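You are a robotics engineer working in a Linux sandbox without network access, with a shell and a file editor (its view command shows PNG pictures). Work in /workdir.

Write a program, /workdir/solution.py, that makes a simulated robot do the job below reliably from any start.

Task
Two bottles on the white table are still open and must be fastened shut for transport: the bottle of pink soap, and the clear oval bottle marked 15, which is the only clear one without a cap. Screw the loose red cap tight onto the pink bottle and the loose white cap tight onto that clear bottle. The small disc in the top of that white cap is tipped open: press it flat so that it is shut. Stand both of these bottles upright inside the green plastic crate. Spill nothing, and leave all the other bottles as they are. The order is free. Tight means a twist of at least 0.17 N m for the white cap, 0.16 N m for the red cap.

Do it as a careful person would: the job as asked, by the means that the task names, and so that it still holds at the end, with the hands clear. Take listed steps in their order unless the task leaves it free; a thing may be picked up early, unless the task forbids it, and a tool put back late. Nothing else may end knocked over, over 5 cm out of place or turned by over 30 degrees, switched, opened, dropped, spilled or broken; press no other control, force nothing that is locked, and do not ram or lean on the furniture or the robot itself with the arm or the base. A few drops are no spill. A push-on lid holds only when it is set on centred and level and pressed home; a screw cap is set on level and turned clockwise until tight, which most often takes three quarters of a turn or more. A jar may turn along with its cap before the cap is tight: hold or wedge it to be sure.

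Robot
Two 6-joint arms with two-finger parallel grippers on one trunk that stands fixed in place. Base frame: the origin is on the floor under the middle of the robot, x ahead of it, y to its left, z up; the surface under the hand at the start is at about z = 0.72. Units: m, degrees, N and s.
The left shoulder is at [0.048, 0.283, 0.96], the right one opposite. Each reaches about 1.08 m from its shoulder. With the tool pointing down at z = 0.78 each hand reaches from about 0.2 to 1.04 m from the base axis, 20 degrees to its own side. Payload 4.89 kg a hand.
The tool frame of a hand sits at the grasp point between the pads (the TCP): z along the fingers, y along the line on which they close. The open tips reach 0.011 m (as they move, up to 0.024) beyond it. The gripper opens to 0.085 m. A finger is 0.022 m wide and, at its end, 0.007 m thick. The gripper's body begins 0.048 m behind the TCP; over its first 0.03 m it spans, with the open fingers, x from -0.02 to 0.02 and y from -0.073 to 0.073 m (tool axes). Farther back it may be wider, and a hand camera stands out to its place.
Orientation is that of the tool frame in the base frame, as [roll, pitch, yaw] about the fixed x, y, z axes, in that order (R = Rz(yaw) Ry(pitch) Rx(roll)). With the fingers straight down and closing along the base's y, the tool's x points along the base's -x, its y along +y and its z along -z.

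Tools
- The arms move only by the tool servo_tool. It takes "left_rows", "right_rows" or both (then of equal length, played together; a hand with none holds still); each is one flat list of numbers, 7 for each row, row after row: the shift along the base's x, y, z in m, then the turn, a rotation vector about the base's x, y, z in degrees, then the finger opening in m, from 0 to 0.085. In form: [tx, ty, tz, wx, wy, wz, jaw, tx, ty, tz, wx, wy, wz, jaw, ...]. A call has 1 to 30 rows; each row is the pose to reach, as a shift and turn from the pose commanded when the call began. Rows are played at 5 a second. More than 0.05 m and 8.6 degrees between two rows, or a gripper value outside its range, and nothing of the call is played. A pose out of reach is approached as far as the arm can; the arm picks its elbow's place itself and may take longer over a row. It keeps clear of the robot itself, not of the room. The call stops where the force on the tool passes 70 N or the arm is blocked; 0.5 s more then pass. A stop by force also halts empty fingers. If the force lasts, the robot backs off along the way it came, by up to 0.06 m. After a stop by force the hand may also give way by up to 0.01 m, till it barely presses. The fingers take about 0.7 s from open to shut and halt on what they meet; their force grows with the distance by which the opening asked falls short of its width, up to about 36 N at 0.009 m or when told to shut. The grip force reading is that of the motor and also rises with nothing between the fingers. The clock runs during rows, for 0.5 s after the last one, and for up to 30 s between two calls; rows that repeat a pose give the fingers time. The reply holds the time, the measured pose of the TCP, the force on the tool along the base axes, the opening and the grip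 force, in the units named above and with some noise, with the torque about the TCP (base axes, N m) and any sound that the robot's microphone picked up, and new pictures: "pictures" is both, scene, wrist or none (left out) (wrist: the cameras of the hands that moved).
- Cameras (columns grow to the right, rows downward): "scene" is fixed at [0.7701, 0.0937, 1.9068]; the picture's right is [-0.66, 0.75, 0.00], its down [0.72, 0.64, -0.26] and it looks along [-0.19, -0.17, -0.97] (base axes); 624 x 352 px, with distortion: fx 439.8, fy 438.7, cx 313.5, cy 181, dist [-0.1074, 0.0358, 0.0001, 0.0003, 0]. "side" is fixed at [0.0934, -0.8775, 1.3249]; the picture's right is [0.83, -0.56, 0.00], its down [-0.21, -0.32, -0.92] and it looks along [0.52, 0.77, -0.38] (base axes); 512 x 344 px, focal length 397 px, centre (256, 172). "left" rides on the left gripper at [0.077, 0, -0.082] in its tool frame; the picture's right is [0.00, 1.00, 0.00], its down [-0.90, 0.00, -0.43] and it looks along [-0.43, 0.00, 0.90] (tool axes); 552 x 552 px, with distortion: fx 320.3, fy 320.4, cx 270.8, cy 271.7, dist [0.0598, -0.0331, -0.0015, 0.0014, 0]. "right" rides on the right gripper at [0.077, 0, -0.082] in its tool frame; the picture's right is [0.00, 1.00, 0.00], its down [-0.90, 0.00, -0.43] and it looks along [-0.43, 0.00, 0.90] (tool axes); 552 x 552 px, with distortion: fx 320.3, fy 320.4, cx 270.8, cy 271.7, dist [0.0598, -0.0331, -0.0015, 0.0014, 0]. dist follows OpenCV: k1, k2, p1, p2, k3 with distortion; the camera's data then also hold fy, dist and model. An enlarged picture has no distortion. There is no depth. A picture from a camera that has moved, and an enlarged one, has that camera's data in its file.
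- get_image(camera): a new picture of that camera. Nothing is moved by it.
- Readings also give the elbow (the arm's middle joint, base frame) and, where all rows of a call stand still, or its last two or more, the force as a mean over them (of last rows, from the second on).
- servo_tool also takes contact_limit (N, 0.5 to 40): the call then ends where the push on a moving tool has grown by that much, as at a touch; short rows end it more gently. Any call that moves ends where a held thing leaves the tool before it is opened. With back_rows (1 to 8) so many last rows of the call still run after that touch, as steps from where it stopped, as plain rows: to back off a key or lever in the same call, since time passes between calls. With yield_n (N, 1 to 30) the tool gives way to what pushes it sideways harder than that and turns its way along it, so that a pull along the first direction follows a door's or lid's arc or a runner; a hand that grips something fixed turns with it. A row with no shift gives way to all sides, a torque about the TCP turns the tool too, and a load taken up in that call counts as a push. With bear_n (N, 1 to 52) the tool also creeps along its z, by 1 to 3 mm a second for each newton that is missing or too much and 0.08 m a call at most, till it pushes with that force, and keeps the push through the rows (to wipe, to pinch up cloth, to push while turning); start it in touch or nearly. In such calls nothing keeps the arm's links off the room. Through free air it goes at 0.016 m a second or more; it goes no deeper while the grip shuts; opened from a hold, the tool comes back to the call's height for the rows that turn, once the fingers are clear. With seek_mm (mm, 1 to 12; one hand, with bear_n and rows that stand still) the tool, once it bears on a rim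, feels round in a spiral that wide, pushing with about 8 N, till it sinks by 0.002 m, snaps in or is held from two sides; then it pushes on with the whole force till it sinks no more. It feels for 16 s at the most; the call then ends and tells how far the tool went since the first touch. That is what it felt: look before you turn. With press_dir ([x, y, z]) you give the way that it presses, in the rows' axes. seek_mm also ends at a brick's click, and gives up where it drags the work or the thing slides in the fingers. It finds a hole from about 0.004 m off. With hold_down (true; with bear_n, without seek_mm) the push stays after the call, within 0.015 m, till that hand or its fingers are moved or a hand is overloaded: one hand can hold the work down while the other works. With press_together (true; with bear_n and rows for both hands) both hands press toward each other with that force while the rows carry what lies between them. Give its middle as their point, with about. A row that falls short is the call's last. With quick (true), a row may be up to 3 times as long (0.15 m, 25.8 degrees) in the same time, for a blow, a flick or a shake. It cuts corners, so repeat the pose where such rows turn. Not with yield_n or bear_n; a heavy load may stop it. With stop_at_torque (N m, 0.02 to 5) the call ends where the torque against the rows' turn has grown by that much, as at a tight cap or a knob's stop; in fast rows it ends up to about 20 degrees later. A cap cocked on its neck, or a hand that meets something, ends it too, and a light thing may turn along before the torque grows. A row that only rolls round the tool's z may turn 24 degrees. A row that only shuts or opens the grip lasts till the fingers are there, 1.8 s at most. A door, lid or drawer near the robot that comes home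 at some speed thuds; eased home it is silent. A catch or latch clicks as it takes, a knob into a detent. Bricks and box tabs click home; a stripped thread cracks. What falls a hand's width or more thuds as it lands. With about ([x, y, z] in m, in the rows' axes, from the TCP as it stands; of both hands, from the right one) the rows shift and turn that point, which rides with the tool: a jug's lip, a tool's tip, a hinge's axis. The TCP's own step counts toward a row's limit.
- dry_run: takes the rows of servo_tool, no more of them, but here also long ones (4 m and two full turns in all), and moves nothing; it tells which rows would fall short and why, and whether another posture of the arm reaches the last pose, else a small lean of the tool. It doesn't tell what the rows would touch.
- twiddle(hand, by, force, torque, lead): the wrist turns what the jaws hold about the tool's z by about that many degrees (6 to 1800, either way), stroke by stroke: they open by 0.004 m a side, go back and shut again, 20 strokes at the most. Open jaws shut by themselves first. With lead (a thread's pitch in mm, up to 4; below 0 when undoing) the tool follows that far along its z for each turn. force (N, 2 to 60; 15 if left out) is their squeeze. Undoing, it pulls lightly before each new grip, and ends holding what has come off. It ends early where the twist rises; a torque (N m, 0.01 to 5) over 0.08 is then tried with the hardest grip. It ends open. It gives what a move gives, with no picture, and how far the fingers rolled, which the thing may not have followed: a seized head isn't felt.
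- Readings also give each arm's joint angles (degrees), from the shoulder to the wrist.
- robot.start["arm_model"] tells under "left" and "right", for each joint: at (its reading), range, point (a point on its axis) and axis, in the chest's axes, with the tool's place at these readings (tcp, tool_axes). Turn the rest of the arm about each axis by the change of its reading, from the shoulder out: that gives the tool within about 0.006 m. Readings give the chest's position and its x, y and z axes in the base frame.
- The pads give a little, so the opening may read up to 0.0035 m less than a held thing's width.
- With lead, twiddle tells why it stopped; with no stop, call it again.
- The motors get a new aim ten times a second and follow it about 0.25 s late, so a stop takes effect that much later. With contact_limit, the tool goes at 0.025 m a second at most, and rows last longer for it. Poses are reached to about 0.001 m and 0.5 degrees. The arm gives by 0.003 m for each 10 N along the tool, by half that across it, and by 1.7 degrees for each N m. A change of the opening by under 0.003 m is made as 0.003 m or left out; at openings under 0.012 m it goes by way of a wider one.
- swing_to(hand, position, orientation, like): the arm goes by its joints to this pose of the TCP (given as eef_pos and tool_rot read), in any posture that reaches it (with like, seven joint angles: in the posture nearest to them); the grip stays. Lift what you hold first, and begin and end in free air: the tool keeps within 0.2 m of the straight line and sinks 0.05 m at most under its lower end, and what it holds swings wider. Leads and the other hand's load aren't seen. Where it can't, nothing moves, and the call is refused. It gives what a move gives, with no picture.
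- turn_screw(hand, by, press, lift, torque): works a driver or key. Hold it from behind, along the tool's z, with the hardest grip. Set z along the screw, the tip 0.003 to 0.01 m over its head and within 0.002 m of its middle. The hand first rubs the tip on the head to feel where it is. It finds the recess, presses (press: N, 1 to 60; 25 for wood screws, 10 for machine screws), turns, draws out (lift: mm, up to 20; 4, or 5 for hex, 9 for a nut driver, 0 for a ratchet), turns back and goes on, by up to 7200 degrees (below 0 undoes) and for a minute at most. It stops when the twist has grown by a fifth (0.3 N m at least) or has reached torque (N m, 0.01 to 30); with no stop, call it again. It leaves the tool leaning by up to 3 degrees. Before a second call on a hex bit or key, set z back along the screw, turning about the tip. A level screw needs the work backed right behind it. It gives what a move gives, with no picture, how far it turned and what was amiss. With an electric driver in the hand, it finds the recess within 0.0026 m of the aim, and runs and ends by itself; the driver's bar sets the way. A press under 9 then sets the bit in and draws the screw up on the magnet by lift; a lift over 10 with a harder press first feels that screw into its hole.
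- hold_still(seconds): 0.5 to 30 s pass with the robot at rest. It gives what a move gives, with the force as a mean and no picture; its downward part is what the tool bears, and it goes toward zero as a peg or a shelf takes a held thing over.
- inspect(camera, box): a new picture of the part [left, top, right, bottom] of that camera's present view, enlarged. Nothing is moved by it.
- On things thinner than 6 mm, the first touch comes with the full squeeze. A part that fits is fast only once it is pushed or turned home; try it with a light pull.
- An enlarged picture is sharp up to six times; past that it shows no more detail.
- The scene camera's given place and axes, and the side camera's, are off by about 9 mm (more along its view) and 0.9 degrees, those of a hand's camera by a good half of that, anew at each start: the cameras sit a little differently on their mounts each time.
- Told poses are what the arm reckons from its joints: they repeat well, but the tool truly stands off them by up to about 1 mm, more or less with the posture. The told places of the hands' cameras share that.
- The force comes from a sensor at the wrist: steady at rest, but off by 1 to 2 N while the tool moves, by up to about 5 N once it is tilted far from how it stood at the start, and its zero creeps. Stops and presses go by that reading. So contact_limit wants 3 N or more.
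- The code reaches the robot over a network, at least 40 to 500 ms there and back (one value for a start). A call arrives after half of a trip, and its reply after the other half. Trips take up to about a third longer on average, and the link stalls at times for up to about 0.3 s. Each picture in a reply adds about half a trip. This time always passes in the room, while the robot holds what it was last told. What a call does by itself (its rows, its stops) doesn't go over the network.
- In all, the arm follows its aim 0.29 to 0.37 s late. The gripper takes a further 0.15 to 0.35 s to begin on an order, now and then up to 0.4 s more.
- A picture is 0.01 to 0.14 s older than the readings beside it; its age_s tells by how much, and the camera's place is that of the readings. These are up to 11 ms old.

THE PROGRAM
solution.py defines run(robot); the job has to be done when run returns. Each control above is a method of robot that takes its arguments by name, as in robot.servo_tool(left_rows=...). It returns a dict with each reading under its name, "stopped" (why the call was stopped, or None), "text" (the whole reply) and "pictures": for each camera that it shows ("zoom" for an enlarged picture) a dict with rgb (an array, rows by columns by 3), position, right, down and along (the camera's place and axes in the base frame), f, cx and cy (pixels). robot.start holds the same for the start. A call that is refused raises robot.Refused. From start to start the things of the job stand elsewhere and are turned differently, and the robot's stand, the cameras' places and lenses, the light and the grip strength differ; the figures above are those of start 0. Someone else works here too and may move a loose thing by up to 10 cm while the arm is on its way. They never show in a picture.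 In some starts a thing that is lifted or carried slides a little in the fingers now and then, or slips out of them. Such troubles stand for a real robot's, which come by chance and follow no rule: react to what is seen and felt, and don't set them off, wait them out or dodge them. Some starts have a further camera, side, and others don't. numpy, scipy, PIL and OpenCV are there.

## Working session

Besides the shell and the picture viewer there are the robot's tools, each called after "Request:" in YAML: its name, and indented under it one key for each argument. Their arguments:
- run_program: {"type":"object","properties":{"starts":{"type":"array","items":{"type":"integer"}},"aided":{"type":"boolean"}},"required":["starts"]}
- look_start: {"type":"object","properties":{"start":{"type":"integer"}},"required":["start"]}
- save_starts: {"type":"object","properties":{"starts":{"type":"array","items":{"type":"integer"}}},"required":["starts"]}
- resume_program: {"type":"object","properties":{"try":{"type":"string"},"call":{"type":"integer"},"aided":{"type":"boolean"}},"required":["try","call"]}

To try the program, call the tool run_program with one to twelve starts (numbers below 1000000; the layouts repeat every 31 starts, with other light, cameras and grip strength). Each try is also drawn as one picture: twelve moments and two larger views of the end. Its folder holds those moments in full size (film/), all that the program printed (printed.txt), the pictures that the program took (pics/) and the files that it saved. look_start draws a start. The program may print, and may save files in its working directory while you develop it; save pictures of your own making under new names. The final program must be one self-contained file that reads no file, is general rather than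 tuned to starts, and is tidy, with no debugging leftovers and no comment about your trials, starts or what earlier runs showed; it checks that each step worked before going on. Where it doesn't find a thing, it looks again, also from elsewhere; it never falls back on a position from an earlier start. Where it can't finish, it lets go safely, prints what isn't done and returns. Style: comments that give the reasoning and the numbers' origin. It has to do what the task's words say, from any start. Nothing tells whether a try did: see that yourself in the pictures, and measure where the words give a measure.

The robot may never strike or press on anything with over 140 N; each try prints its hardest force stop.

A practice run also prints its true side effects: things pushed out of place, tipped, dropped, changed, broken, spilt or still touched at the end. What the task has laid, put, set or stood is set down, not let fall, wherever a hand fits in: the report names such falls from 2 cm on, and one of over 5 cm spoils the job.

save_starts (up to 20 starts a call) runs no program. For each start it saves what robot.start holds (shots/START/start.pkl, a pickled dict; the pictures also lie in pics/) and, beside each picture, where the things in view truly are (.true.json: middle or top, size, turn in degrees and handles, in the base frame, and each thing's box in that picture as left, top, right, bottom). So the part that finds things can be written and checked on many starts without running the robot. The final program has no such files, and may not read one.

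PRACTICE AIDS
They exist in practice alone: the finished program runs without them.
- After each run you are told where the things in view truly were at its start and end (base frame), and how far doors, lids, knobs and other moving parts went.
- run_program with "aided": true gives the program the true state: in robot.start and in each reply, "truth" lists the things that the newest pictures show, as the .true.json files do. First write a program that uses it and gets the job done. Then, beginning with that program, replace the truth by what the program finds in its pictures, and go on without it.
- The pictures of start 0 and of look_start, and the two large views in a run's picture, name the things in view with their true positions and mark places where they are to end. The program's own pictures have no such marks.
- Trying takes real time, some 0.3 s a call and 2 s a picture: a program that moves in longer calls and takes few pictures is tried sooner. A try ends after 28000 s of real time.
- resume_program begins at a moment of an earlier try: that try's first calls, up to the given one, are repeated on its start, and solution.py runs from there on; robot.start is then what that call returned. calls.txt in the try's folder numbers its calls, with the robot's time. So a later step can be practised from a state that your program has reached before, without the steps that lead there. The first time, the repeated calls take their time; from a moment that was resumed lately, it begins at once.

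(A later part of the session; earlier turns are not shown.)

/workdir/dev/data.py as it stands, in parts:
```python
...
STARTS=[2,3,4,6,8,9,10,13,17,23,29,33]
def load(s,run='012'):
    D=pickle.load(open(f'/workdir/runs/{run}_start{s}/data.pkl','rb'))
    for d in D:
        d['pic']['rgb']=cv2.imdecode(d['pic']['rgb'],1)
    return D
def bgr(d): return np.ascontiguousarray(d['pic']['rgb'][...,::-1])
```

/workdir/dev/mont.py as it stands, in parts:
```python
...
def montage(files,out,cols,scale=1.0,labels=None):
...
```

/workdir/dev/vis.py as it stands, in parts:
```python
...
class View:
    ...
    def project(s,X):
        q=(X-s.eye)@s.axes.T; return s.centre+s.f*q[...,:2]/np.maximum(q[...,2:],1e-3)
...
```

```bash
cd /workdir && cat dev/vis.py dev/aided_eyes.py dev/data.py dev/trace.py dev/mont.py
```

```text
import cv2, numpy as np
from scipy.optimize import least_squares, minimize
from scipy.spatial.transform import Rotation
TOTAL=False
UP=np.array([0,0,1.0])
class View:
    def __init__(s,pic,mount=np.zeros(6)):
        s.rgb=pic['rgb']; s.f=pic['f']; s.centre=np.array([pic['cx'],pic['cy']]); s.told=np.array(pic['position']),np.array([pic['right'],pic['down'],pic['along']])
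        s.correct(mount); s.maps={}
        if pic.get('dist') is not None:
            K=np.array([[s.f,0,pic['cx']],[0,pic['fy'],pic['cy']],[0,0,1]]); s.rgb=cv2.undistort(s.rgb,K,np.array(pic['dist']))
    def correct(s,m):
        s.eye=s.told[0]+m[:3]@s.told[1]; s.axes=Rotation.from_rotvec(m[3:]).as_matrix()@s.told[1]
    def project(s,X):
        q=(X-s.eye)@s.axes.T; return s.centre+s.f*q[...,:2]/np.maximum(q[...,2:],1e-3)
    def edges(s,blur,sig=1.2,k=4.0,loc=4.0):
        if 0 not in s.maps:
            im=cv2.GaussianBlur(s.rgb.astype(np.float32),(0,0),sig)
            gx,gy=cv2.Sobel(im,-1,1,0),cv2.Sobel(im,-1,0,1)
            xx,yy,xy=(gx*gx).sum(2),(gy*gy).sum(2),(gx*gy).sum(2); m=xx+yy
            den=cv2.GaussianBlur(m,(0,0),loc)+0.5*m+k*np.median(m)+1
            s.maps[0]=np.dstack([xx-yy,2*xy])/den[...,None]
        blur=round(blur,1)
        if blur not in s.maps: s.maps[blur]=cv2.GaussianBlur(s.maps[0],(0,0),blur)*np.hypot(1,blur/1.4)
        return s.maps[blur]
def outline(rings,eye,n=48,spacing=0.002):
    """rings: h,a,b,crease. returns pairs of points (2,N,3) in the thing's frame"""
    ang=np.arange(n+1)*2*np.pi/n
    P=np.stack([rings[:,1,None]*np.cos(ang),rings[:,2,None]*np.sin(ang),rings[:,0,None]+0*ang],-1)
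    mark=rings[:,3]==3; Q=P[mark][(eye[2]>rings[mark,0]+0.02)]; P=P[~mark]; rings=rings[~mark]
    N=np.cross(P[:-1,1:]-P[:-1,:-1]+P[1:,1:]-P[1:,:-1],P[1:,:-1]-P[:-1,:-1])
    face=np.einsum('ijk,ijk->ij',N,eye-P[:-1,:-1])>0
    f=np.vstack([np.full(n,eye[2]<rings[0,0]),face,np.full(n,eye[2]>rings[-1,0])])
    keep=(f[:-1]!=f[1:])|((rings[:,3,None]==1)&(f[:-1]|f[1:]))|(rings[:,3,None]==2)
    side=face!=np.roll(face,1,1)
    A=np.vstack([P[:,:-1][keep],P[:-1,:-1][side],Q[:,:-1].reshape(-1,3)]); B=np.vstack([P[:,1:][keep],P[1:,:-1][side],Q[:,1:].reshape(-1,3)])
    L=np.linalg.norm(B-A,axis=1); c=np.cumsum(L); t=np.arange(spacing/2,c[-1],spacing); i=np.searchsorted(c,t)
    d=(B-A)[i]/L[i,None]; X=B[i]-d*(c[i]-t)[:,None]
    return X,d
def scores(view,rings,foot,frame,shifts,blur_m,spacing=0.002):
    X,d=outline(rings,(view.eye-foot)@frame,spacing=spacing); X=foot+X@frame.T; d=d@frame.T
    u=view.project(X); t=view.project(X+1e-3*d)-u; w=np.linalg.norm(t,axis=1); t=(t[:,0]+1j*t[:,1])**2/w**2
    blur=max(0.6,blur_m*view.f/np.linalg.norm(X.mean(0)-view.eye))
    U=view.project(X+shifts[:,None]).astype(np.float32)
    E=cv2.remap(view.edges(blur),U[...,0],U[...,1],cv2.INTER_LINEAR)
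    w=w*((u>0)&(u<552)).all(1)
    if TOTAL: return -(E[...,0]*t.real+E[...,1]*t.imag)@w/w.max()
    return -(E[...,0]*t.real+E[...,1]*t.imag)@w/max(w.sum(),1e-9)
def grid(r,step):
    a=np.arange(-round(r/step),round(r/step)+1)*step; return np.stack(np.meshgrid(a,a,[0.0]),-1).reshape(-1,3)
def Rz(y): return Rotation.from_euler('z',y,degrees=True).as_matrix()
def fit(views,rings,foot,yaw=0,reach=0.014):
    foot=np.array(foot,float)
    for r,step in ((reach,0.001),(0.0015,0.0003),(0.0004,0.0001)):
        g=grid(r,step); s=sum(scores(v,rings,foot,Rz(yaw),g,0.7*step,0.001) for v in views)/len(views); foot=foot+g[s.argmax()]
    return foot,s.max()
def draw(view,rings,foot,frame=np.eye(3),im=None,col=(0,255,0)):
    im=np.ascontiguousarray(view.rgb[...,::-1]) if im is None else im
    X,d=outline(rings,(view.eye-foot)@frame,spacing=0.0015)
    for p in view.project(foot+X@frame.T): cv2.circle(im,(int(p[0]*16),int(p[1]*16)),14,col,-1,cv2.LINE_AA,4)
    return im
def mm(r): r=np.array(r,float); r[:,:3]/=1000; return r
RED=mm([(0,15,15,1),(18.7,15,15,1)])
def calibrate(sight):
    """sight: list of (view, pixel, index, z)"""
    n=max(s[2] for s in sight)+1
    def res(p):
        out=[]
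        for v,u,i,X in sight:
            v.correct(p[:6]); Y=X+[*p[6+2*i:8+2*i],0] ; out+=list((v.project(Y)-u)*np.linalg.norm(Y-v.eye)/v.f/0.0003)
        return np.r_[out,p[:3]/0.004,p[3:6]/0.008]
    r=least_squares(res,np.zeros(6+2*n),x_scale=1e-3); return r.x,r.fun[:-6]*0.3
def fit3(v,rings,foot,frame,reach=0.012,deep=0.012):
    foot=np.array(foot,float); mid=foot+frame@[0,0,rings[-1,0]*0.8]; ray=(mid-v.eye)/np.linalg.norm(mid-v.eye); a=np.cross(ray,v.axes[1]); a/=np.linalg.norm(a); B=np.array([a,np.cross(ray,a),ray])
    for r,step,dz in ((reach,0.001,np.linspace(-deep,deep,5)),(0.0015,0.0003,np.linspace(-0.004,0.004,5)),(0.0004,0.0001,np.linspace(-0.0014,0.0014,5))):
        g=(grid(r,step)[None]+dz[:,None,None]*UP).reshape(-1,3)@B; s=scores(v,rings,foot,frame,g,0.7*step,0.002 if step>5e-4 else 0.001); foot=foot+g[s.argmax()]
    return foot,s.max()
import pickle, time, traceback
np.set_printoptions(precision=4, suppress=True, linewidth=200)
LOG=[]
def say(*a):
    LOG.append(' '.join(str(x) for x in a)); TRACE.append('### '+LOG[-1])
def shout(*a):
    say(*a); print(*a)
NAMES={'pink bottle':'pink soap bottle','oval bottle':'oil bottle','green crate':'plastic crate'}
class Eyes:
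    def __init__(s,job):
        s.job=job; s.link=job.link; s.T={}; s.data=[]; s.mount={}; s.note(job.link.readings)
        for a in (job.left,job.right):
            p=job.link.readings['pictures'][a.side]; M=a.rotation.as_matrix(); s.mount[a.side]={**p,'position':M.T@(p['position']-a.read('eef_pos')),**{k:M.T@p[k] for k in('right','down','along')}}
    def note(s,rep):
        s.seen=set()
        for t in rep.get('truth') or []:
            if t['centre'][0]<0.85: s.T[t['name']]=t; s.seen.add(t['name'])
    def rec(s,tag,arm,p):
        s.data.append(dict(tag=tag,side=arm.side,t=s.link.readings['t'],pos=arm.read('eef_pos'),rot=arm.rotation.as_matrix(),jaw=arm.jaw,width=arm.read('gripper_width'),force=arm.read('force'),pic={**p,'rgb':cv2.imencode('.png',p['rgb'])[1]},seen=s.seen,truth={k:dict(v) for k,v in s.T.items()}))
    def pic(s,arm,tag):
        rep=s.link.call('get_image',camera=arm.side); s.note(rep); s.rec(tag,arm,rep['pictures'][arm.side])
    def zoom(s,arm,tag,X,r):
        p=s.mount[arm.side]; X=arm.rotation.as_matrix().T@(np.asarray(X)-arm.read('eef_pos'))-p['position']; z=X@p['along']; u=np.array([p['cx']+p['f']*(X@p['right'])/z,p['cy']+p['f']*(X@p['down'])/z])
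        w=int(np.clip(320*r/z,46,276)); u=np.clip(u,w,552-w).astype(int)
        rep=s.link.call('inspect',camera=arm.side,box=[int(u[0]-w),int(u[1]-w),int(u[0]+w),int(u[1]+w)]); s.note(rep); s.rec(tag,arm,rep['pictures']['zoom'])
    def true(s,thing):
        t=s.T[NAMES.get(thing.name,thing.name)]; return np.array([*t['centre'][:2],t['foot_top_z'][0]]),t
    def update(s,thing,arm=None,keepz=True):
        f,t=s.true(thing)
        if thing.foot is not None and (apart(f,thing.foot)>0.007 or t['tilt']>4): shout('MOVED',thing.name,thing.foot,'->',f,'tilt',t['tilt'],'hand',arm.where if arm else None,'t',s.link.readings['t'])
        if t['tilt']>10: raise RuntimeError('tipped '+thing.name)
        d=0 if thing.foot is None else apart(f,thing.foot)
        if thing.foot is not None and keepz: f[2]=thing.foot[2]
        thing.yaw=t['yaw']
        if isinstance(thing,Bottle): thing.stand(f)
        else: thing.foot=f
        return d
    def survey(s):
        L=s.job.left
        for P in ([0.42,0.35,1.2],[0.42,0.02,1.2]):
            s.job.travel(L,pose(P,0)); s.pic(L,'over')
        d=s.T['first oil bottle press disc']['centre']
        s.T.setdefault('white cap',dict(centre=[d[0],d[1],0.731],foot_top_z=[0.72,0.742],tilt=0,yaw=0)); s.T.setdefault('red cap',dict(centre=[d[0]+0.01,d[1]-0.14,0.73],foot_top_z=[0.72,0.739],tilt=0,yaw=0))
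        for th in s.job.things:
            if not any(b.capped and b.cap is th for b in s.job.bottles) and getattr(th,'stage',0)!=CRATED: s.update(th,keepz=False)
        for b in s.job.bottles:
            if b.capped and b.foot[2]>0.728 and b.stage==SHUT: b.stage=CRATED
    def bare(s,foot,r):
        t=s.T.get('maroon rag')
        return t is None or foot[0]+r<min(c[0] for c in t['corners'])
    def glance(s,arm,thing):
        tag='glance '+thing.name+(' capped' if getattr(thing,'capped',0) else '')
        s.zoom(arm,tag,thing.top-(0.06 if arm.where[4]>45 else 0.012)*UP,0.1 if arm.where[4]>45 else 0.045)
        if NAMES.get(thing.name,thing.name) not in s.seen:
            s.pic(arm,'lost'); say('not seen',thing.name,s.seen)
            if NAMES.get(thing.name,thing.name) not in s.seen: s.scene()
        d=s.update(thing,arm)
        if d>0.012: raise Trouble('moved '+thing.name)
    def scene(s):
        s.note(s.link.call('get_image',camera='scene'))
    def report(s,trouble):
        j=s.job; arm=j.taken[0] if j.taken else j.left
        shout('TROUBLE',str(trouble)[:90],arm.where,'t',s.link.readings['t']); s.link.call('hold_still',seconds=1.0); s.pic(arm,'trouble'); s.scene()
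        for th in j.things:
            f,t=s.true(th)
            if th.foot is not None and (np.abs(f-th.foot).max()>0.004 or t['tilt']>3): shout('   now',th.name,t['centre'],'tilt',t['tilt'],'was',th.foot)
    def inhand(s,arm,thing):
        f,t=s.true(thing); return arm.rotation.as_matrix().T@(np.array(t['centre'])-arm.read('eef_pos'))*1000,t['tilt']
    def check_cap(s,arm,cap):
        s.zoom(arm,'hand '+cap.name,arm.read('eef_pos')+0.018*arm.rotation.as_matrix()[:,2],0.032)
        say('in hand',cap.name,cap.name in s.seen,*s.inhand(arm,cap),arm.read('gripper_width'))
        if arm.read('gripper_width')<0.01:
            s.pic(arm,'dropped'); shout('DROPPED',cap.name,s.true(cap)[1],arm.where); raise Trouble('dropped')
    def cap_shift(s,arm,cap,onto):
        f,t=s.true(cap); w=arm.where; e=f-(w[:3]-(onto[:3]-[b for b in s.job.bottles if b.cap is cap][0].top)); say('cap shift',e*1000,t['tilt'])
        if np.abs(e).max()>0.002 or t['tilt']>3: shout('SLID',cap.name,e*1000,t['tilt'])
        e[2]=0; return e
    def check_load(s,arm,b):
        s.zoom(arm,'load '+b.name,arm.read('eef_pos')-0.06*UP,0.08); h,tilt=s.inhand(arm,b); say('load',b.name,h,tilt,arm.read('gripper_width'),arm.read('force'))
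        if tilt>3 or abs(h[0])>2.5: shout('SLID',b.name,h,tilt)
        if arm.read('gripper_width')<0.01: shout('DROPPED',b.name,s.true(b)[1],arm.where); raise Trouble('dropped')
def run(robot):
    job=Job(robot)
    try: job.do()
    except Exception as e:
        shout('FAILED',repr(e),job.left.where,job.right.where); say(traceback.format_exc())
        for k in range(2): job.eyes.pic((job.left,job.right)[k],'fail')
        say(job.eyes.T)
    open('trace.txt','w').write('\n'.join(TRACE))
    open('log.txt','w').write('\n'.join(LOG)); pickle.dump(job.eyes.data,open('data.pkl','wb'))
    print('t',job.link.readings['t'],'cpu',time.process_time())
import pickle, cv2, numpy as np, glob
np.set_printoptions(precision=4, suppress=True, linewidth=200)
STARTS=[2,3,4,6,8,9,10,13,17,23,29,33]
def load(s,run='012'):
    D=pickle.load(open(f'/workdir/runs/{run}_start{s}/data.pkl','rb'))
    for d in D:
        d['pic']['rgb']=cv2.imdecode(d['pic']['rgb'],1)
    return D
def bgr(d): return np.ascontiguousarray(d['pic']['rgb'][...,::-1])
_call=Link.call
def _traced(self,control,**a):
    rep=_call(self,control,**a)
    if control=='servo_tool':
        for side in ('left','right'):
            if side+'_rows' in a:
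                r=np.reshape(a[side+'_rows'],(-1,7)); o={k:v for k,v in a.items() if 'rows' not in k}
                extra=[l for l in rep['text'].split('\n') if not l.startswith(('left','right','chest','t:','ok'))]
                TRACE.append(f"{rep['t']} {side} n{len(r)} {r[-1].round(4).tolist()} {o} -> {rep[side+'_eef_pos']} {rep[side+'_tool_rot']} F{rep[side+'_force']} T{rep[side+'_torque']} w{rep[side+'_gripper_width']} q{rep[side+'_joint angles']} {extra}")
    else: TRACE.append(f"{rep.get('t')} {control} {a}")
    return rep
TRACE=[]
Link.call=_traced
import sys,cv2,numpy as np
def montage(files,out,cols,scale=1.0,labels=None):
    ims=[cv2.imread(f) if isinstance(f,str) else f for f in files]
    ims=[cv2.resize(i,None,fx=scale,fy=scale,interpolation=cv2.INTER_AREA if scale<1 else cv2.INTER_CUBIC) for i in ims]
    h=max(i.shape[0] for i in ims); w=max(i.shape[1] for i in ims)
    rows=(len(ims)+cols-1)//cols
    M=np.zeros((rows*h,cols*w,3),np.uint8)
    for k,i in enumerate(ims):
        r,c=divmod(k,cols); M[r*h:r*h+i.shape[0],c*w:c*w+i.shape[1]]=i
        if labels: cv2.putText(M,str(labels[k]),(c*w+3,r*h+15),cv2.FONT_HERSHEY_SIMPLEX,0.5,(0,255,255),1)
    cv2.imwrite(out,M)
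if __name__=='__main__':
    montage(sys.argv[4:],sys.argv[1],int(sys.argv[2]),float(sys.argv[3]),[f.split('/')[-1] for f in sys.argv[4:]])
```

```bash
cd /workdir && cat dev/collect.py dev/t1.py dev/t3.py dev/lib.py; ls runs | tail -40; ls runs/016_start100; ls shots/0
```

```text
import pickle
def run(robot):
    link=Link(robot); L,R=Arm(link,'left'),Arm(link,'right'); T={}; data=[]
    def note(rep):
        for t in rep.get('truth') or []:
            if t['centre'][0]<0.85:
                if t['name'] in T and np.abs(np.subtract(T[t['name']]['centre'],t['centre'])).max()>0.003: print('MOVED',t['name'],T[t['name']]['centre'],t['centre'],'left',L.where.round(3),'right',R.where.round(3),'t',rep.get('t'))
                T[t['name']]=t
    def proj(p,X):
        X=np.asarray(X)-p['position']; z=X@p['along']; return np.array([p['cx']+p['f']*(X@p['right'])/z,p['cy']+p['f']*(X@p['down'])/z]),z
    def rec(tag,arm,p):
        data.append(dict(tag=tag,side=arm.side if arm else None,pos=arm.read('eef_pos') if arm else None,rot=arm.rotation.as_matrix() if arm else None,jaw=arm.jaw if arm else None,pic={**p,'rgb':cv2.imencode('.png',p['rgb'])[1]},truth={k:dict(v) for k,v in T.items()}))
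    def pic(arm,tag):
        rep=link.call('get_image',camera=arm.side); note(rep); rec(tag,arm,rep['pictures'][arm.side])
    mount={}
    for a in (L,R):
        p=robot.start['pictures'][a.side]; M=a.rotation.as_matrix(); mount[a.side]={**p,'position':M.T@(p['position']-a.read('eef_pos')),**{k:M.T@p[k] for k in('right','down','along')}}
    def zoom(arm,tag,X,r):
        u,z=proj(mount[arm.side],arm.rotation.as_matrix().T@(np.asarray(X)-arm.read('eef_pos'))); w=max(46,int(320*r/z)); u=np.clip(u,w,552-w).astype(int)
        rep=link.call('inspect',camera=arm.side,box=[int(u[0]-w),int(u[1]-w),int(u[0]+w),int(u[1]+w)]); note(rep); rec(tag,arm,rep['pictures']['zoom'])
    note(robot.start)
    R.move(pose([0.5,-0.2,1.27],0)); pic(R,'crate'); R.move(pose([0.62,-0.38,1.25],0)); pic(R,'crate'); R.move(pose([0.35,-0.55,1.2],0))
    for P in ([0.45,0.42,1.2],[0.66,0.22,1.2],[0.45,0.02,1.2]):
        L.move(pose(P,0)); pic(L,'over')
    d=np.array(T['first oil bottle press disc']['centre']); T.setdefault('white cap',dict(name='white cap',centre=[d[0],d[1],0.731])); T.setdefault('red cap',dict(name='red cap',centre=[d[0]+0.01,d[1]-0.14,0.73]))
    def ring(a,tag,name,z,h,r,n=4):
        C=np.array(T[name]['centre']); f=a.facing(C); y0=135 if a.where[3]>f else -135
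        a.move(pose([C[0],C[1],h],f+y0))
        for k in range(n):
            if k: a.roll(-np.sign(y0)*90)
            zoom(a,tag,[*T[name]['centre'][:2],z],r)
    def calib(a):
        ring(a,'cal','red cap',0.73,0.95,0.03); C=np.array(T['red cap']['centre']); f=a.facing(C)
        for dx,dy,z,yaw,tilt in ((0,0.12,1.0,60,0),(0,-0.12,1.0,30,0),(-0.1,0,1.0,0,20),(0,0,1.2,-60,0)):
            a.move(pose([C[0]+dx,C[1]+dy,z],f+yaw,tilt)); zoom(a,'cal',T['red cap']['centre'],0.035)
    calib(L); L.grip(0.05)
    ring(L,'wcap','white cap',0.735,0.95,0.035); L.move(shifted(L.where,[0,0,0.02]))
    ring(L,'oil','oil bottle',0.86,0.965,0.035); pic(L,'oilfull')
    ring(L,'pink','pink soap bottle',0.85,0.96,0.035); pic(L,'pinkfull')
    L.move(pose([0.35,0.55,1.2],0)); note(link.call('get_image',camera='scene')); rec('scene',None,link.readings['pictures']['scene'])
    pickle.dump(data,open('data.pkl','wb'))
import sys; sys.path.insert(0,'dev')
from data import *; from mont import montage; from vis import *
import pickle
out={}; ims=[]
for s in STARTS:
    D=load(s); C=np.array([*D[-1]['truth']['red cap']['centre'][:2],0.72]); sight=[]; sc=[]
    for d in D:
        if d['tag']=='cal':
            v=View(d['pic']); f,q=fit([v],RED,C,reach=0.02); sc.append(q)
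            if q>0.3: sight.append((v,v.project(f+0.014*UP),0,C+0.014*UP))
            if s in(2,6): ims.append(draw(v,RED,f))
    p,r=calibrate(sight); out[s]=p[:6]
    print(s,np.round(sc,2),'mount',(p[:3]*1000).round(1),np.degrees(p[3:6]).round(2),'cap',(p[6:]*1000).round(1),'res',np.abs(r).max().round(2))
pickle.dump(out,open('dev/mounts.pkl','wb')); montage(ims,'dev/m1.png',8,0.42)
import sys; sys.path.insert(0,'dev')
from data import *; from mont import montage; from vis import *
M=pickle.load(open('dev/mounts.pkl','rb'))
which=sys.argv[1]
def pink(p): return mm([(99.4+p[8],27.4+p[9],27.4+p[9],3),(126+p[10],15.2+p[11],15.2+p[11],3),(125.4+p[12],11+p[13],11+p[13],3),(0,27.5+p[0],27.5+p[0],1),(4,28.4,28.4,0),(98+p[1],28.4,28.4,0),(107+p[2],24+p[3],24+p[3],0),(120+p[4],12.5+p[5],12.5+p[5],0),(126,11.3+p[6],11.3+p[6],0),(145,11.3+p[7],11.3+p[7],2)])
def oval(p): return mm([(136+p[14],10.6+p[15],10.6+p[15],3),(146.4+p[16],10.2+p[17],10.2+p[17],3),(0,22+p[0],13.5+p[1],1),(45,27+p[2],15+p[3],0),(85,31.5+p[4],17+p[5],0),(105+p[6],32.5,18,0),(117,31+p[7],17+p[8],0),(126,24+p[9],15+p[10],0),(132+p[11],11.5,11.5,0),(135,10.6+p[12],10.6+p[12],0),(154,10.4+p[13],10.4+p[13],2)])
shape,n,tag,name,g={'pink':(pink,14,'pink','pink soap bottle','glance pink bottle'),'oval':(oval,18,'oil','oil bottle','glance oval bottle')}[which]
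V=[]
for s in STARTS[::2]:
    D=load(s); t=D[-1]['truth'][name]; C=np.array([*t['centre'][:2],0.72])
    V+=[[View(d['pic'],M[s]),C,Rz(t['yaw'])] for d in [d for d in D if d['tag']==tag][:3]+[d for d in D if d['tag']==tag+'full']]
for s in (101,103,105,106,109,110):
    D=load(s,'016')
    for d in D:
        if d['tag'].startswith(g) and d['side']=='left' and (d['rot'][2,2]>-0.7 or not d['tag'].endswith('capped') and len(V)%2):
            t=d['truth'][name]; V.append([View(d['pic']),np.array([*t['centre'][:2],0.72]),Rz(t['yaw'])])
print(len(V)); p=np.zeros(n)
def total(p,blur): R=shape(p); return np.mean([scores(v,R,f,F,np.zeros((1,3)),blur,0.001)[0] for v,f,F in V])
for it,(step,blur) in enumerate(((1.5,0.0007),(1.0,0.0005),(0.6,0.0004),(0.4,0.0003),(0.25,0.0002),(0.2,0.0002))):
    for x in V:
        x[1],q=fit3(x[0],shape(p),x[1],x[2],0.01 if it==0 else 0.002,0.008 if it==0 else 0.002); x[0].maps={0:x[0].maps[0]}
    best=total(p,blur)
    for rep in range(2):
      for k in range(n):
        for d in (step,-step):
            while True:
                q=p.copy(); q[k]+=d; t=total(q,blur)
                if t>best+1e-4: p,best=q,t
                else: break
    print(it,round(best,3),p.round(1),flush=True)
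print((shape(p)*[1000,1000,1000,1]).round(1).tolist())
montage([draw(v,shape(p),f,F) for v,f,F in (V[0],V[1],V[5],V[10],V[3],V[-1],V[-2],V[-3],V[-4])],f'dev/m_{which}.png',3,1.0)
import numpy as np, cv2, pickle, json
from scipy.spatial.transform import Rotation as Rot
np.set_printoptions(precision=4, suppress=True, linewidth=200)
def down(yaw=0.0, tilt=0.0):
    # yaw 0: camera on the robot's side; tilt>0 leans fingers away from the camera side
    return Rot.from_euler('z',yaw,degrees=True)*Rot.from_euler('y',-tilt,degrees=True)*Rot.from_euler('xyz',[180,0,180],degrees=True)
class Bot:
    def __init__(s,robot):
        s.r=robot; s.last=robot.start; s.jaw={'left':0.085,'right':0.085}; s.n=0; s.truth={}
        s.note(robot.start)
    def note(s,rep):
        if 'left_eef_pos' in rep: s.last=rep
        for t in rep.get('truth',[]) or []: s.truth[t['name']]=t
        return rep
    def pos(s,h): return np.array(s.last[h+'_eef_pos'],float)
    def rot(s,h): return Rot.from_euler('xyz',s.last[h+'_tool_rot'],degrees=True)
    def show(s,h,tag=''):
        l=s.last
        print(tag,'t',l['t'],h,l[h+'_eef_pos'],l[h+'_tool_rot'],'F',l[h+'_force'],'T',l[h+'_torque'],'w',l[h+'_gripper_width'],l[h+'_grasp_force'],'q',l[h+'_joint angles'],'stop:',l['stopped'])
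    def move(s,h,p=None,R=None,jaw=None,step=0.04,ang=8.0,hold=1,**kw):
        if jaw is not None: s.jaw[h]=jaw
        p0,R0=s.pos(h),s.rot(h)
        d=np.zeros(3) if p is None else np.asarray(p,float)-p0
        w=np.zeros(3) if R is None else (R*R0.inv()).as_rotvec(degrees=True)
        n=max(1,int(np.ceil(max(np.linalg.norm(d)/step,np.linalg.norm(w)/ang))))
        parts=int(np.ceil(n/(30-hold))); n=int(np.ceil(n/parts))
        for k in range(parts):
            rows=[]
            for i in list(range(1,n+1))+[n]*(hold if k==parts-1 else 0):
                rows+=[*(d*i/n/parts),*(w*i/n/parts),s.jaw[h]]
            rep=s.note(s.r.servo_tool(**{h+'_rows':[float(x) for x in rows]},**kw))
            if rep['stopped']: break
        if not rep['stopped'] and p is not None and 'bear_n' not in kw and np.linalg.norm(s.pos(h)-p)>0.006:
            print(rep['text']); raise RuntimeError('fell short')
        return rep
    def rows(s,h,rows,**kw):
        return s.note(s.r.servo_tool(**{h+'_rows':[float(x) for r in rows for x in r]},**kw))
    def pic(s,cam,name=None):
        rep=s.note(s.r.get_image(camera=cam)); p=rep['pictures'][cam]
        if name: pickle.dump({'pic':p,'read':{k:v for k,v in s.last.items() if k not in('pictures','text')},'truth':rep.get('truth')},open(name+'.pkl','wb'))
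        return p
    def zoom(s,cam,box,name=None):
        rep=s.note(s.r.inspect(camera=cam,box=[int(b) for b in box])); p=rep['pictures']['zoom']
        if name: pickle.dump({'pic':p,'read':{k:v for k,v in s.last.items() if k not in('pictures','text')},'truth':rep.get('truth')},open(name+'.pkl','wb'))
        return p
def project(p,X):
    X=np.asarray(X,float)-p['position']
    z=X@p['along']; x=X@p['right']/z; y=X@p['down']/z
    if p.get('dist') is not None:
        k1,k2,p1,p2,k3=p['dist']; r2=x*x+y*y; g=1+k1*r2+k2*r2*r2+k3*r2**3
        x,y=x*g+2*p1*x*y+p2*(r2+2*x*x),y*g+p1*(r2+2*y*y)+2*p2*x*y
    return np.stack([p['cx']+p['f']*x,p['cy']+p.get('fy',p['f'])*y],-1)
003_start1
004_start1
005_start1
006_start0
007_start0
008_start1
009_start1
010_start1
011_start1
012_start10
012_start13
012_start17
012_start2
012_start23
012_start29
012_start3
012_start33
012_start4
012_start6
012_start8
012_start9
013_start1
013_start2
014_start1
014_start2
014_start23
015_start1
016_start100
016_start101
016_start102
016_start103
016_start104
016_start105
016_start106
016_start107
016_start108
016_start109
016_start110
016_start23
calls.txt
data.pkl
film
film.png
log.txt
pics
printed.txt
solution.py
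trace.txt
pics
start.pkl
```

View /workdir/start0/pics/000_scene.png

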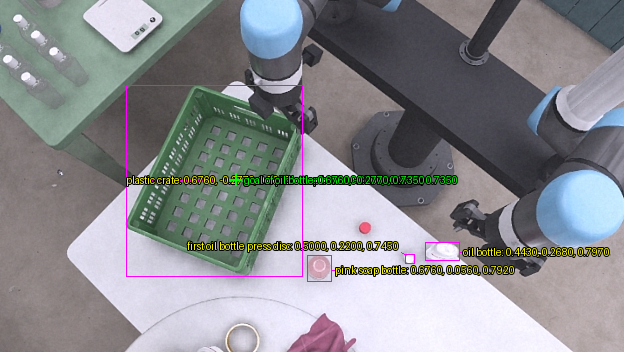

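View /workdir/start0/pics/000_left.png

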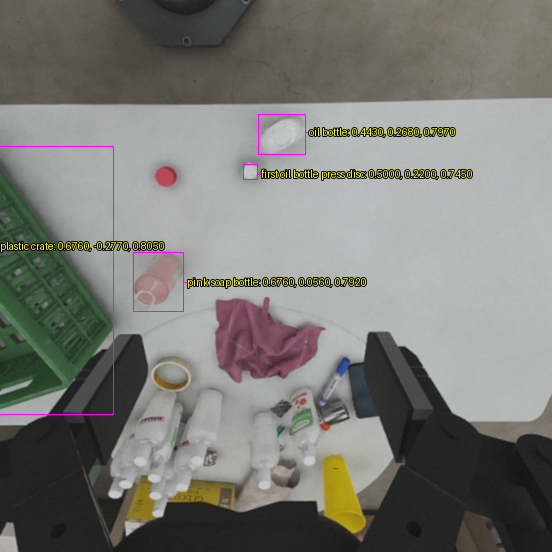

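View /workdir/dev/m_pink.png

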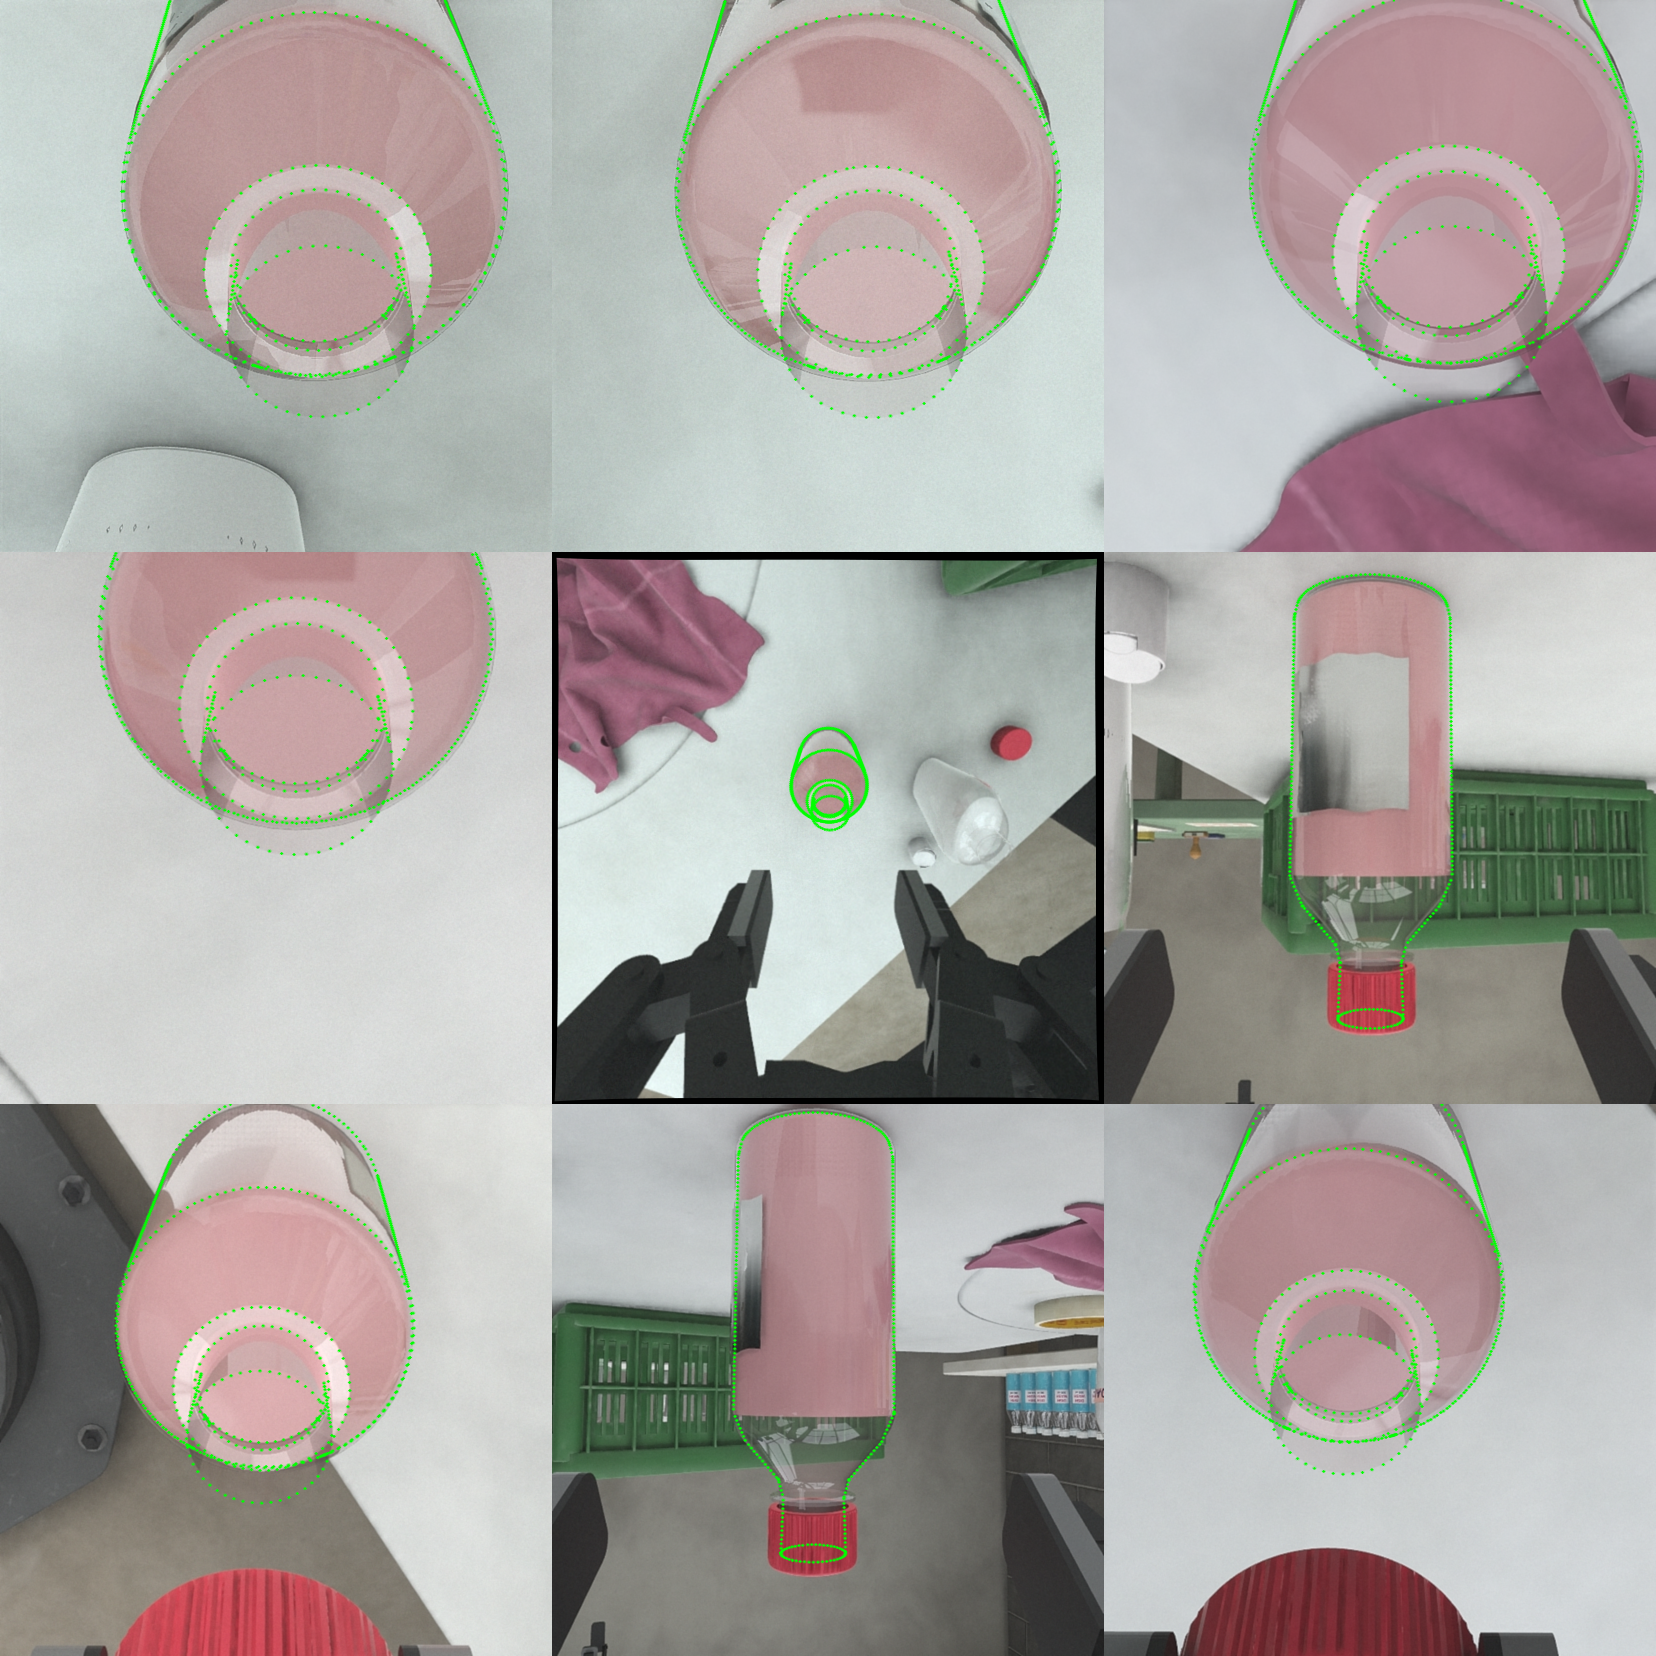

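```bash
cd /workdir && cat > dev/t4.py <<'EOF'
import sys; sys.path.insert(0,'dev')
from data import *; from vis import *; from mont import montage
M=pickle.load(open('dev/mounts.pkl','rb')); ims=[]
for s in STARTS:
    D=load(s); T=D[-1]['truth']; d=[d for d in D if d['tag']=='over'][2]; v=View(d['pic'],M[s]); im=cv2.GaussianBlur(v.rgb.astype(np.float32),(0,0),1.5)
    g=im.sum(2); w=np.median(im[g>np.percentile(g,75)],0); n=im/w
    out=f'{s:2d} w{w.round()} '
    for name,z in (('red cap',0.738),('pink soap bottle',0.825),('white cap',0.745),('oil bottle',0.83),('maroon rag',0.725)):
        if name in T:
            u=v.project(np.array([*T[name]['centre'][:2],z])).astype(int)
            if (u>0).all() and (u<552).all(): out+=f'{name[:4]} {n[u[1],u[0]].round(2)} '
    gm=(n[...,1]-np.maximum(n[...,0],n[...,2]))/(n[...,1]+0.05)
    out+=f'green {np.median(n[gm>0.15],0).round(2)}'
    print(out)
    if s in (2,3,6,9): ims+=[bgr(d) for d in D if d['tag'] in('over','crate')]
montage(ims,'dev/m1.png',5,0.6)
EOF
python3 dev/t4.py
```

```text
 2 w[223. 236. 233.] red  [0.99 0.37 0.45] pink [0.95 0.8  0.81] whit [1.09 1.07 1.09] oil  [1.02 1.01 1.02] maro [0.53 0.34 0.41] green [0.34 0.47 0.34]
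 3 w[234. 240. 246.] red  [1.06 0.41 0.51] pink [0.96 0.79 0.81] whit [1.08 1.05 1.03] oil  [0.99 0.98 0.97] green [0.37 0.51 0.38]
 4 w[213. 218. 221.] red  [1.06 0.39 0.48] pink [0.51 0.48 0.49] whit [1.14 1.12 1.12] oil  [1.16 1.14 1.14] green [0.36 0.49 0.36]
 6 w[181. 184. 186.] red  [1.02 0.37 0.45] pink [0.89 0.68 0.7 ] whit [1.1  1.09 1.09] oil  [1.08 1.07 1.07] maro [0.55 0.34 0.42] green [0.37 0.5  0.37]
 8 w[205. 207. 205.] red  [1.05 0.4  0.47] pink [1.   0.85 0.86] whit [1.14 1.12 1.14] oil  [1.13 1.12 1.13] maro [0.29 0.26 0.27] green [0.36 0.48 0.36]
 9 w[203. 206. 209.] red  [1.06 0.4  0.49] pink [0.91 0.71 0.73] whit [1.12 1.1  1.1 ] oil  [1.1  1.08 1.08] green [0.34 0.48 0.35]
10 w[224. 232. 233.] red  [1.01 0.37 0.46] pink [0.86 0.71 0.72] whit [1.09 1.08 1.08] oil  [1.06 1.05 1.05] maro [0.59 0.37 0.45] green [0.32 0.44 0.32]
13 w[227. 223. 219.] red  [1.04 0.39 0.47] pink [0.87 0.68 0.7 ] whit [1.09 1.07 1.08] oil  [1.08 1.07 1.07] maro [0.61 0.39 0.47] green [0.34 0.47 0.34]
17 w[218. 220. 220.] red  [1.02 0.37 0.46] pink [0.88 0.69 0.7 ] whit [1.09 1.08 1.09] oil  [1.04 1.03 1.03] green [0.33 0.46 0.33]
23 w[202. 198. 195.] red  [1.02 0.37 0.45] pink [0.94 0.78 0.79] whit [1.11 1.1  1.11] oil  [1.05 1.05 1.05] maro [0.57 0.35 0.43] green [0.35 0.47 0.35]
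29 w[245. 247. 244.] red  [0.96 0.36 0.43] pink [0.86 0.69 0.69] whit [1.04 1.03 1.04] oil  [1.01 1.   1.  ] maro [0.6  0.38 0.46] green [0.34 0.46 0.34]
33 w[236. 231. 227.] red  [0.98 0.37 0.44] pink [0.94 0.78 0.79] whit [1.08 1.09 1.11] oil  [1.03 1.02 1.02] maro [0.57 0.36 0.43] green [0.34 0.46 0.34]
```

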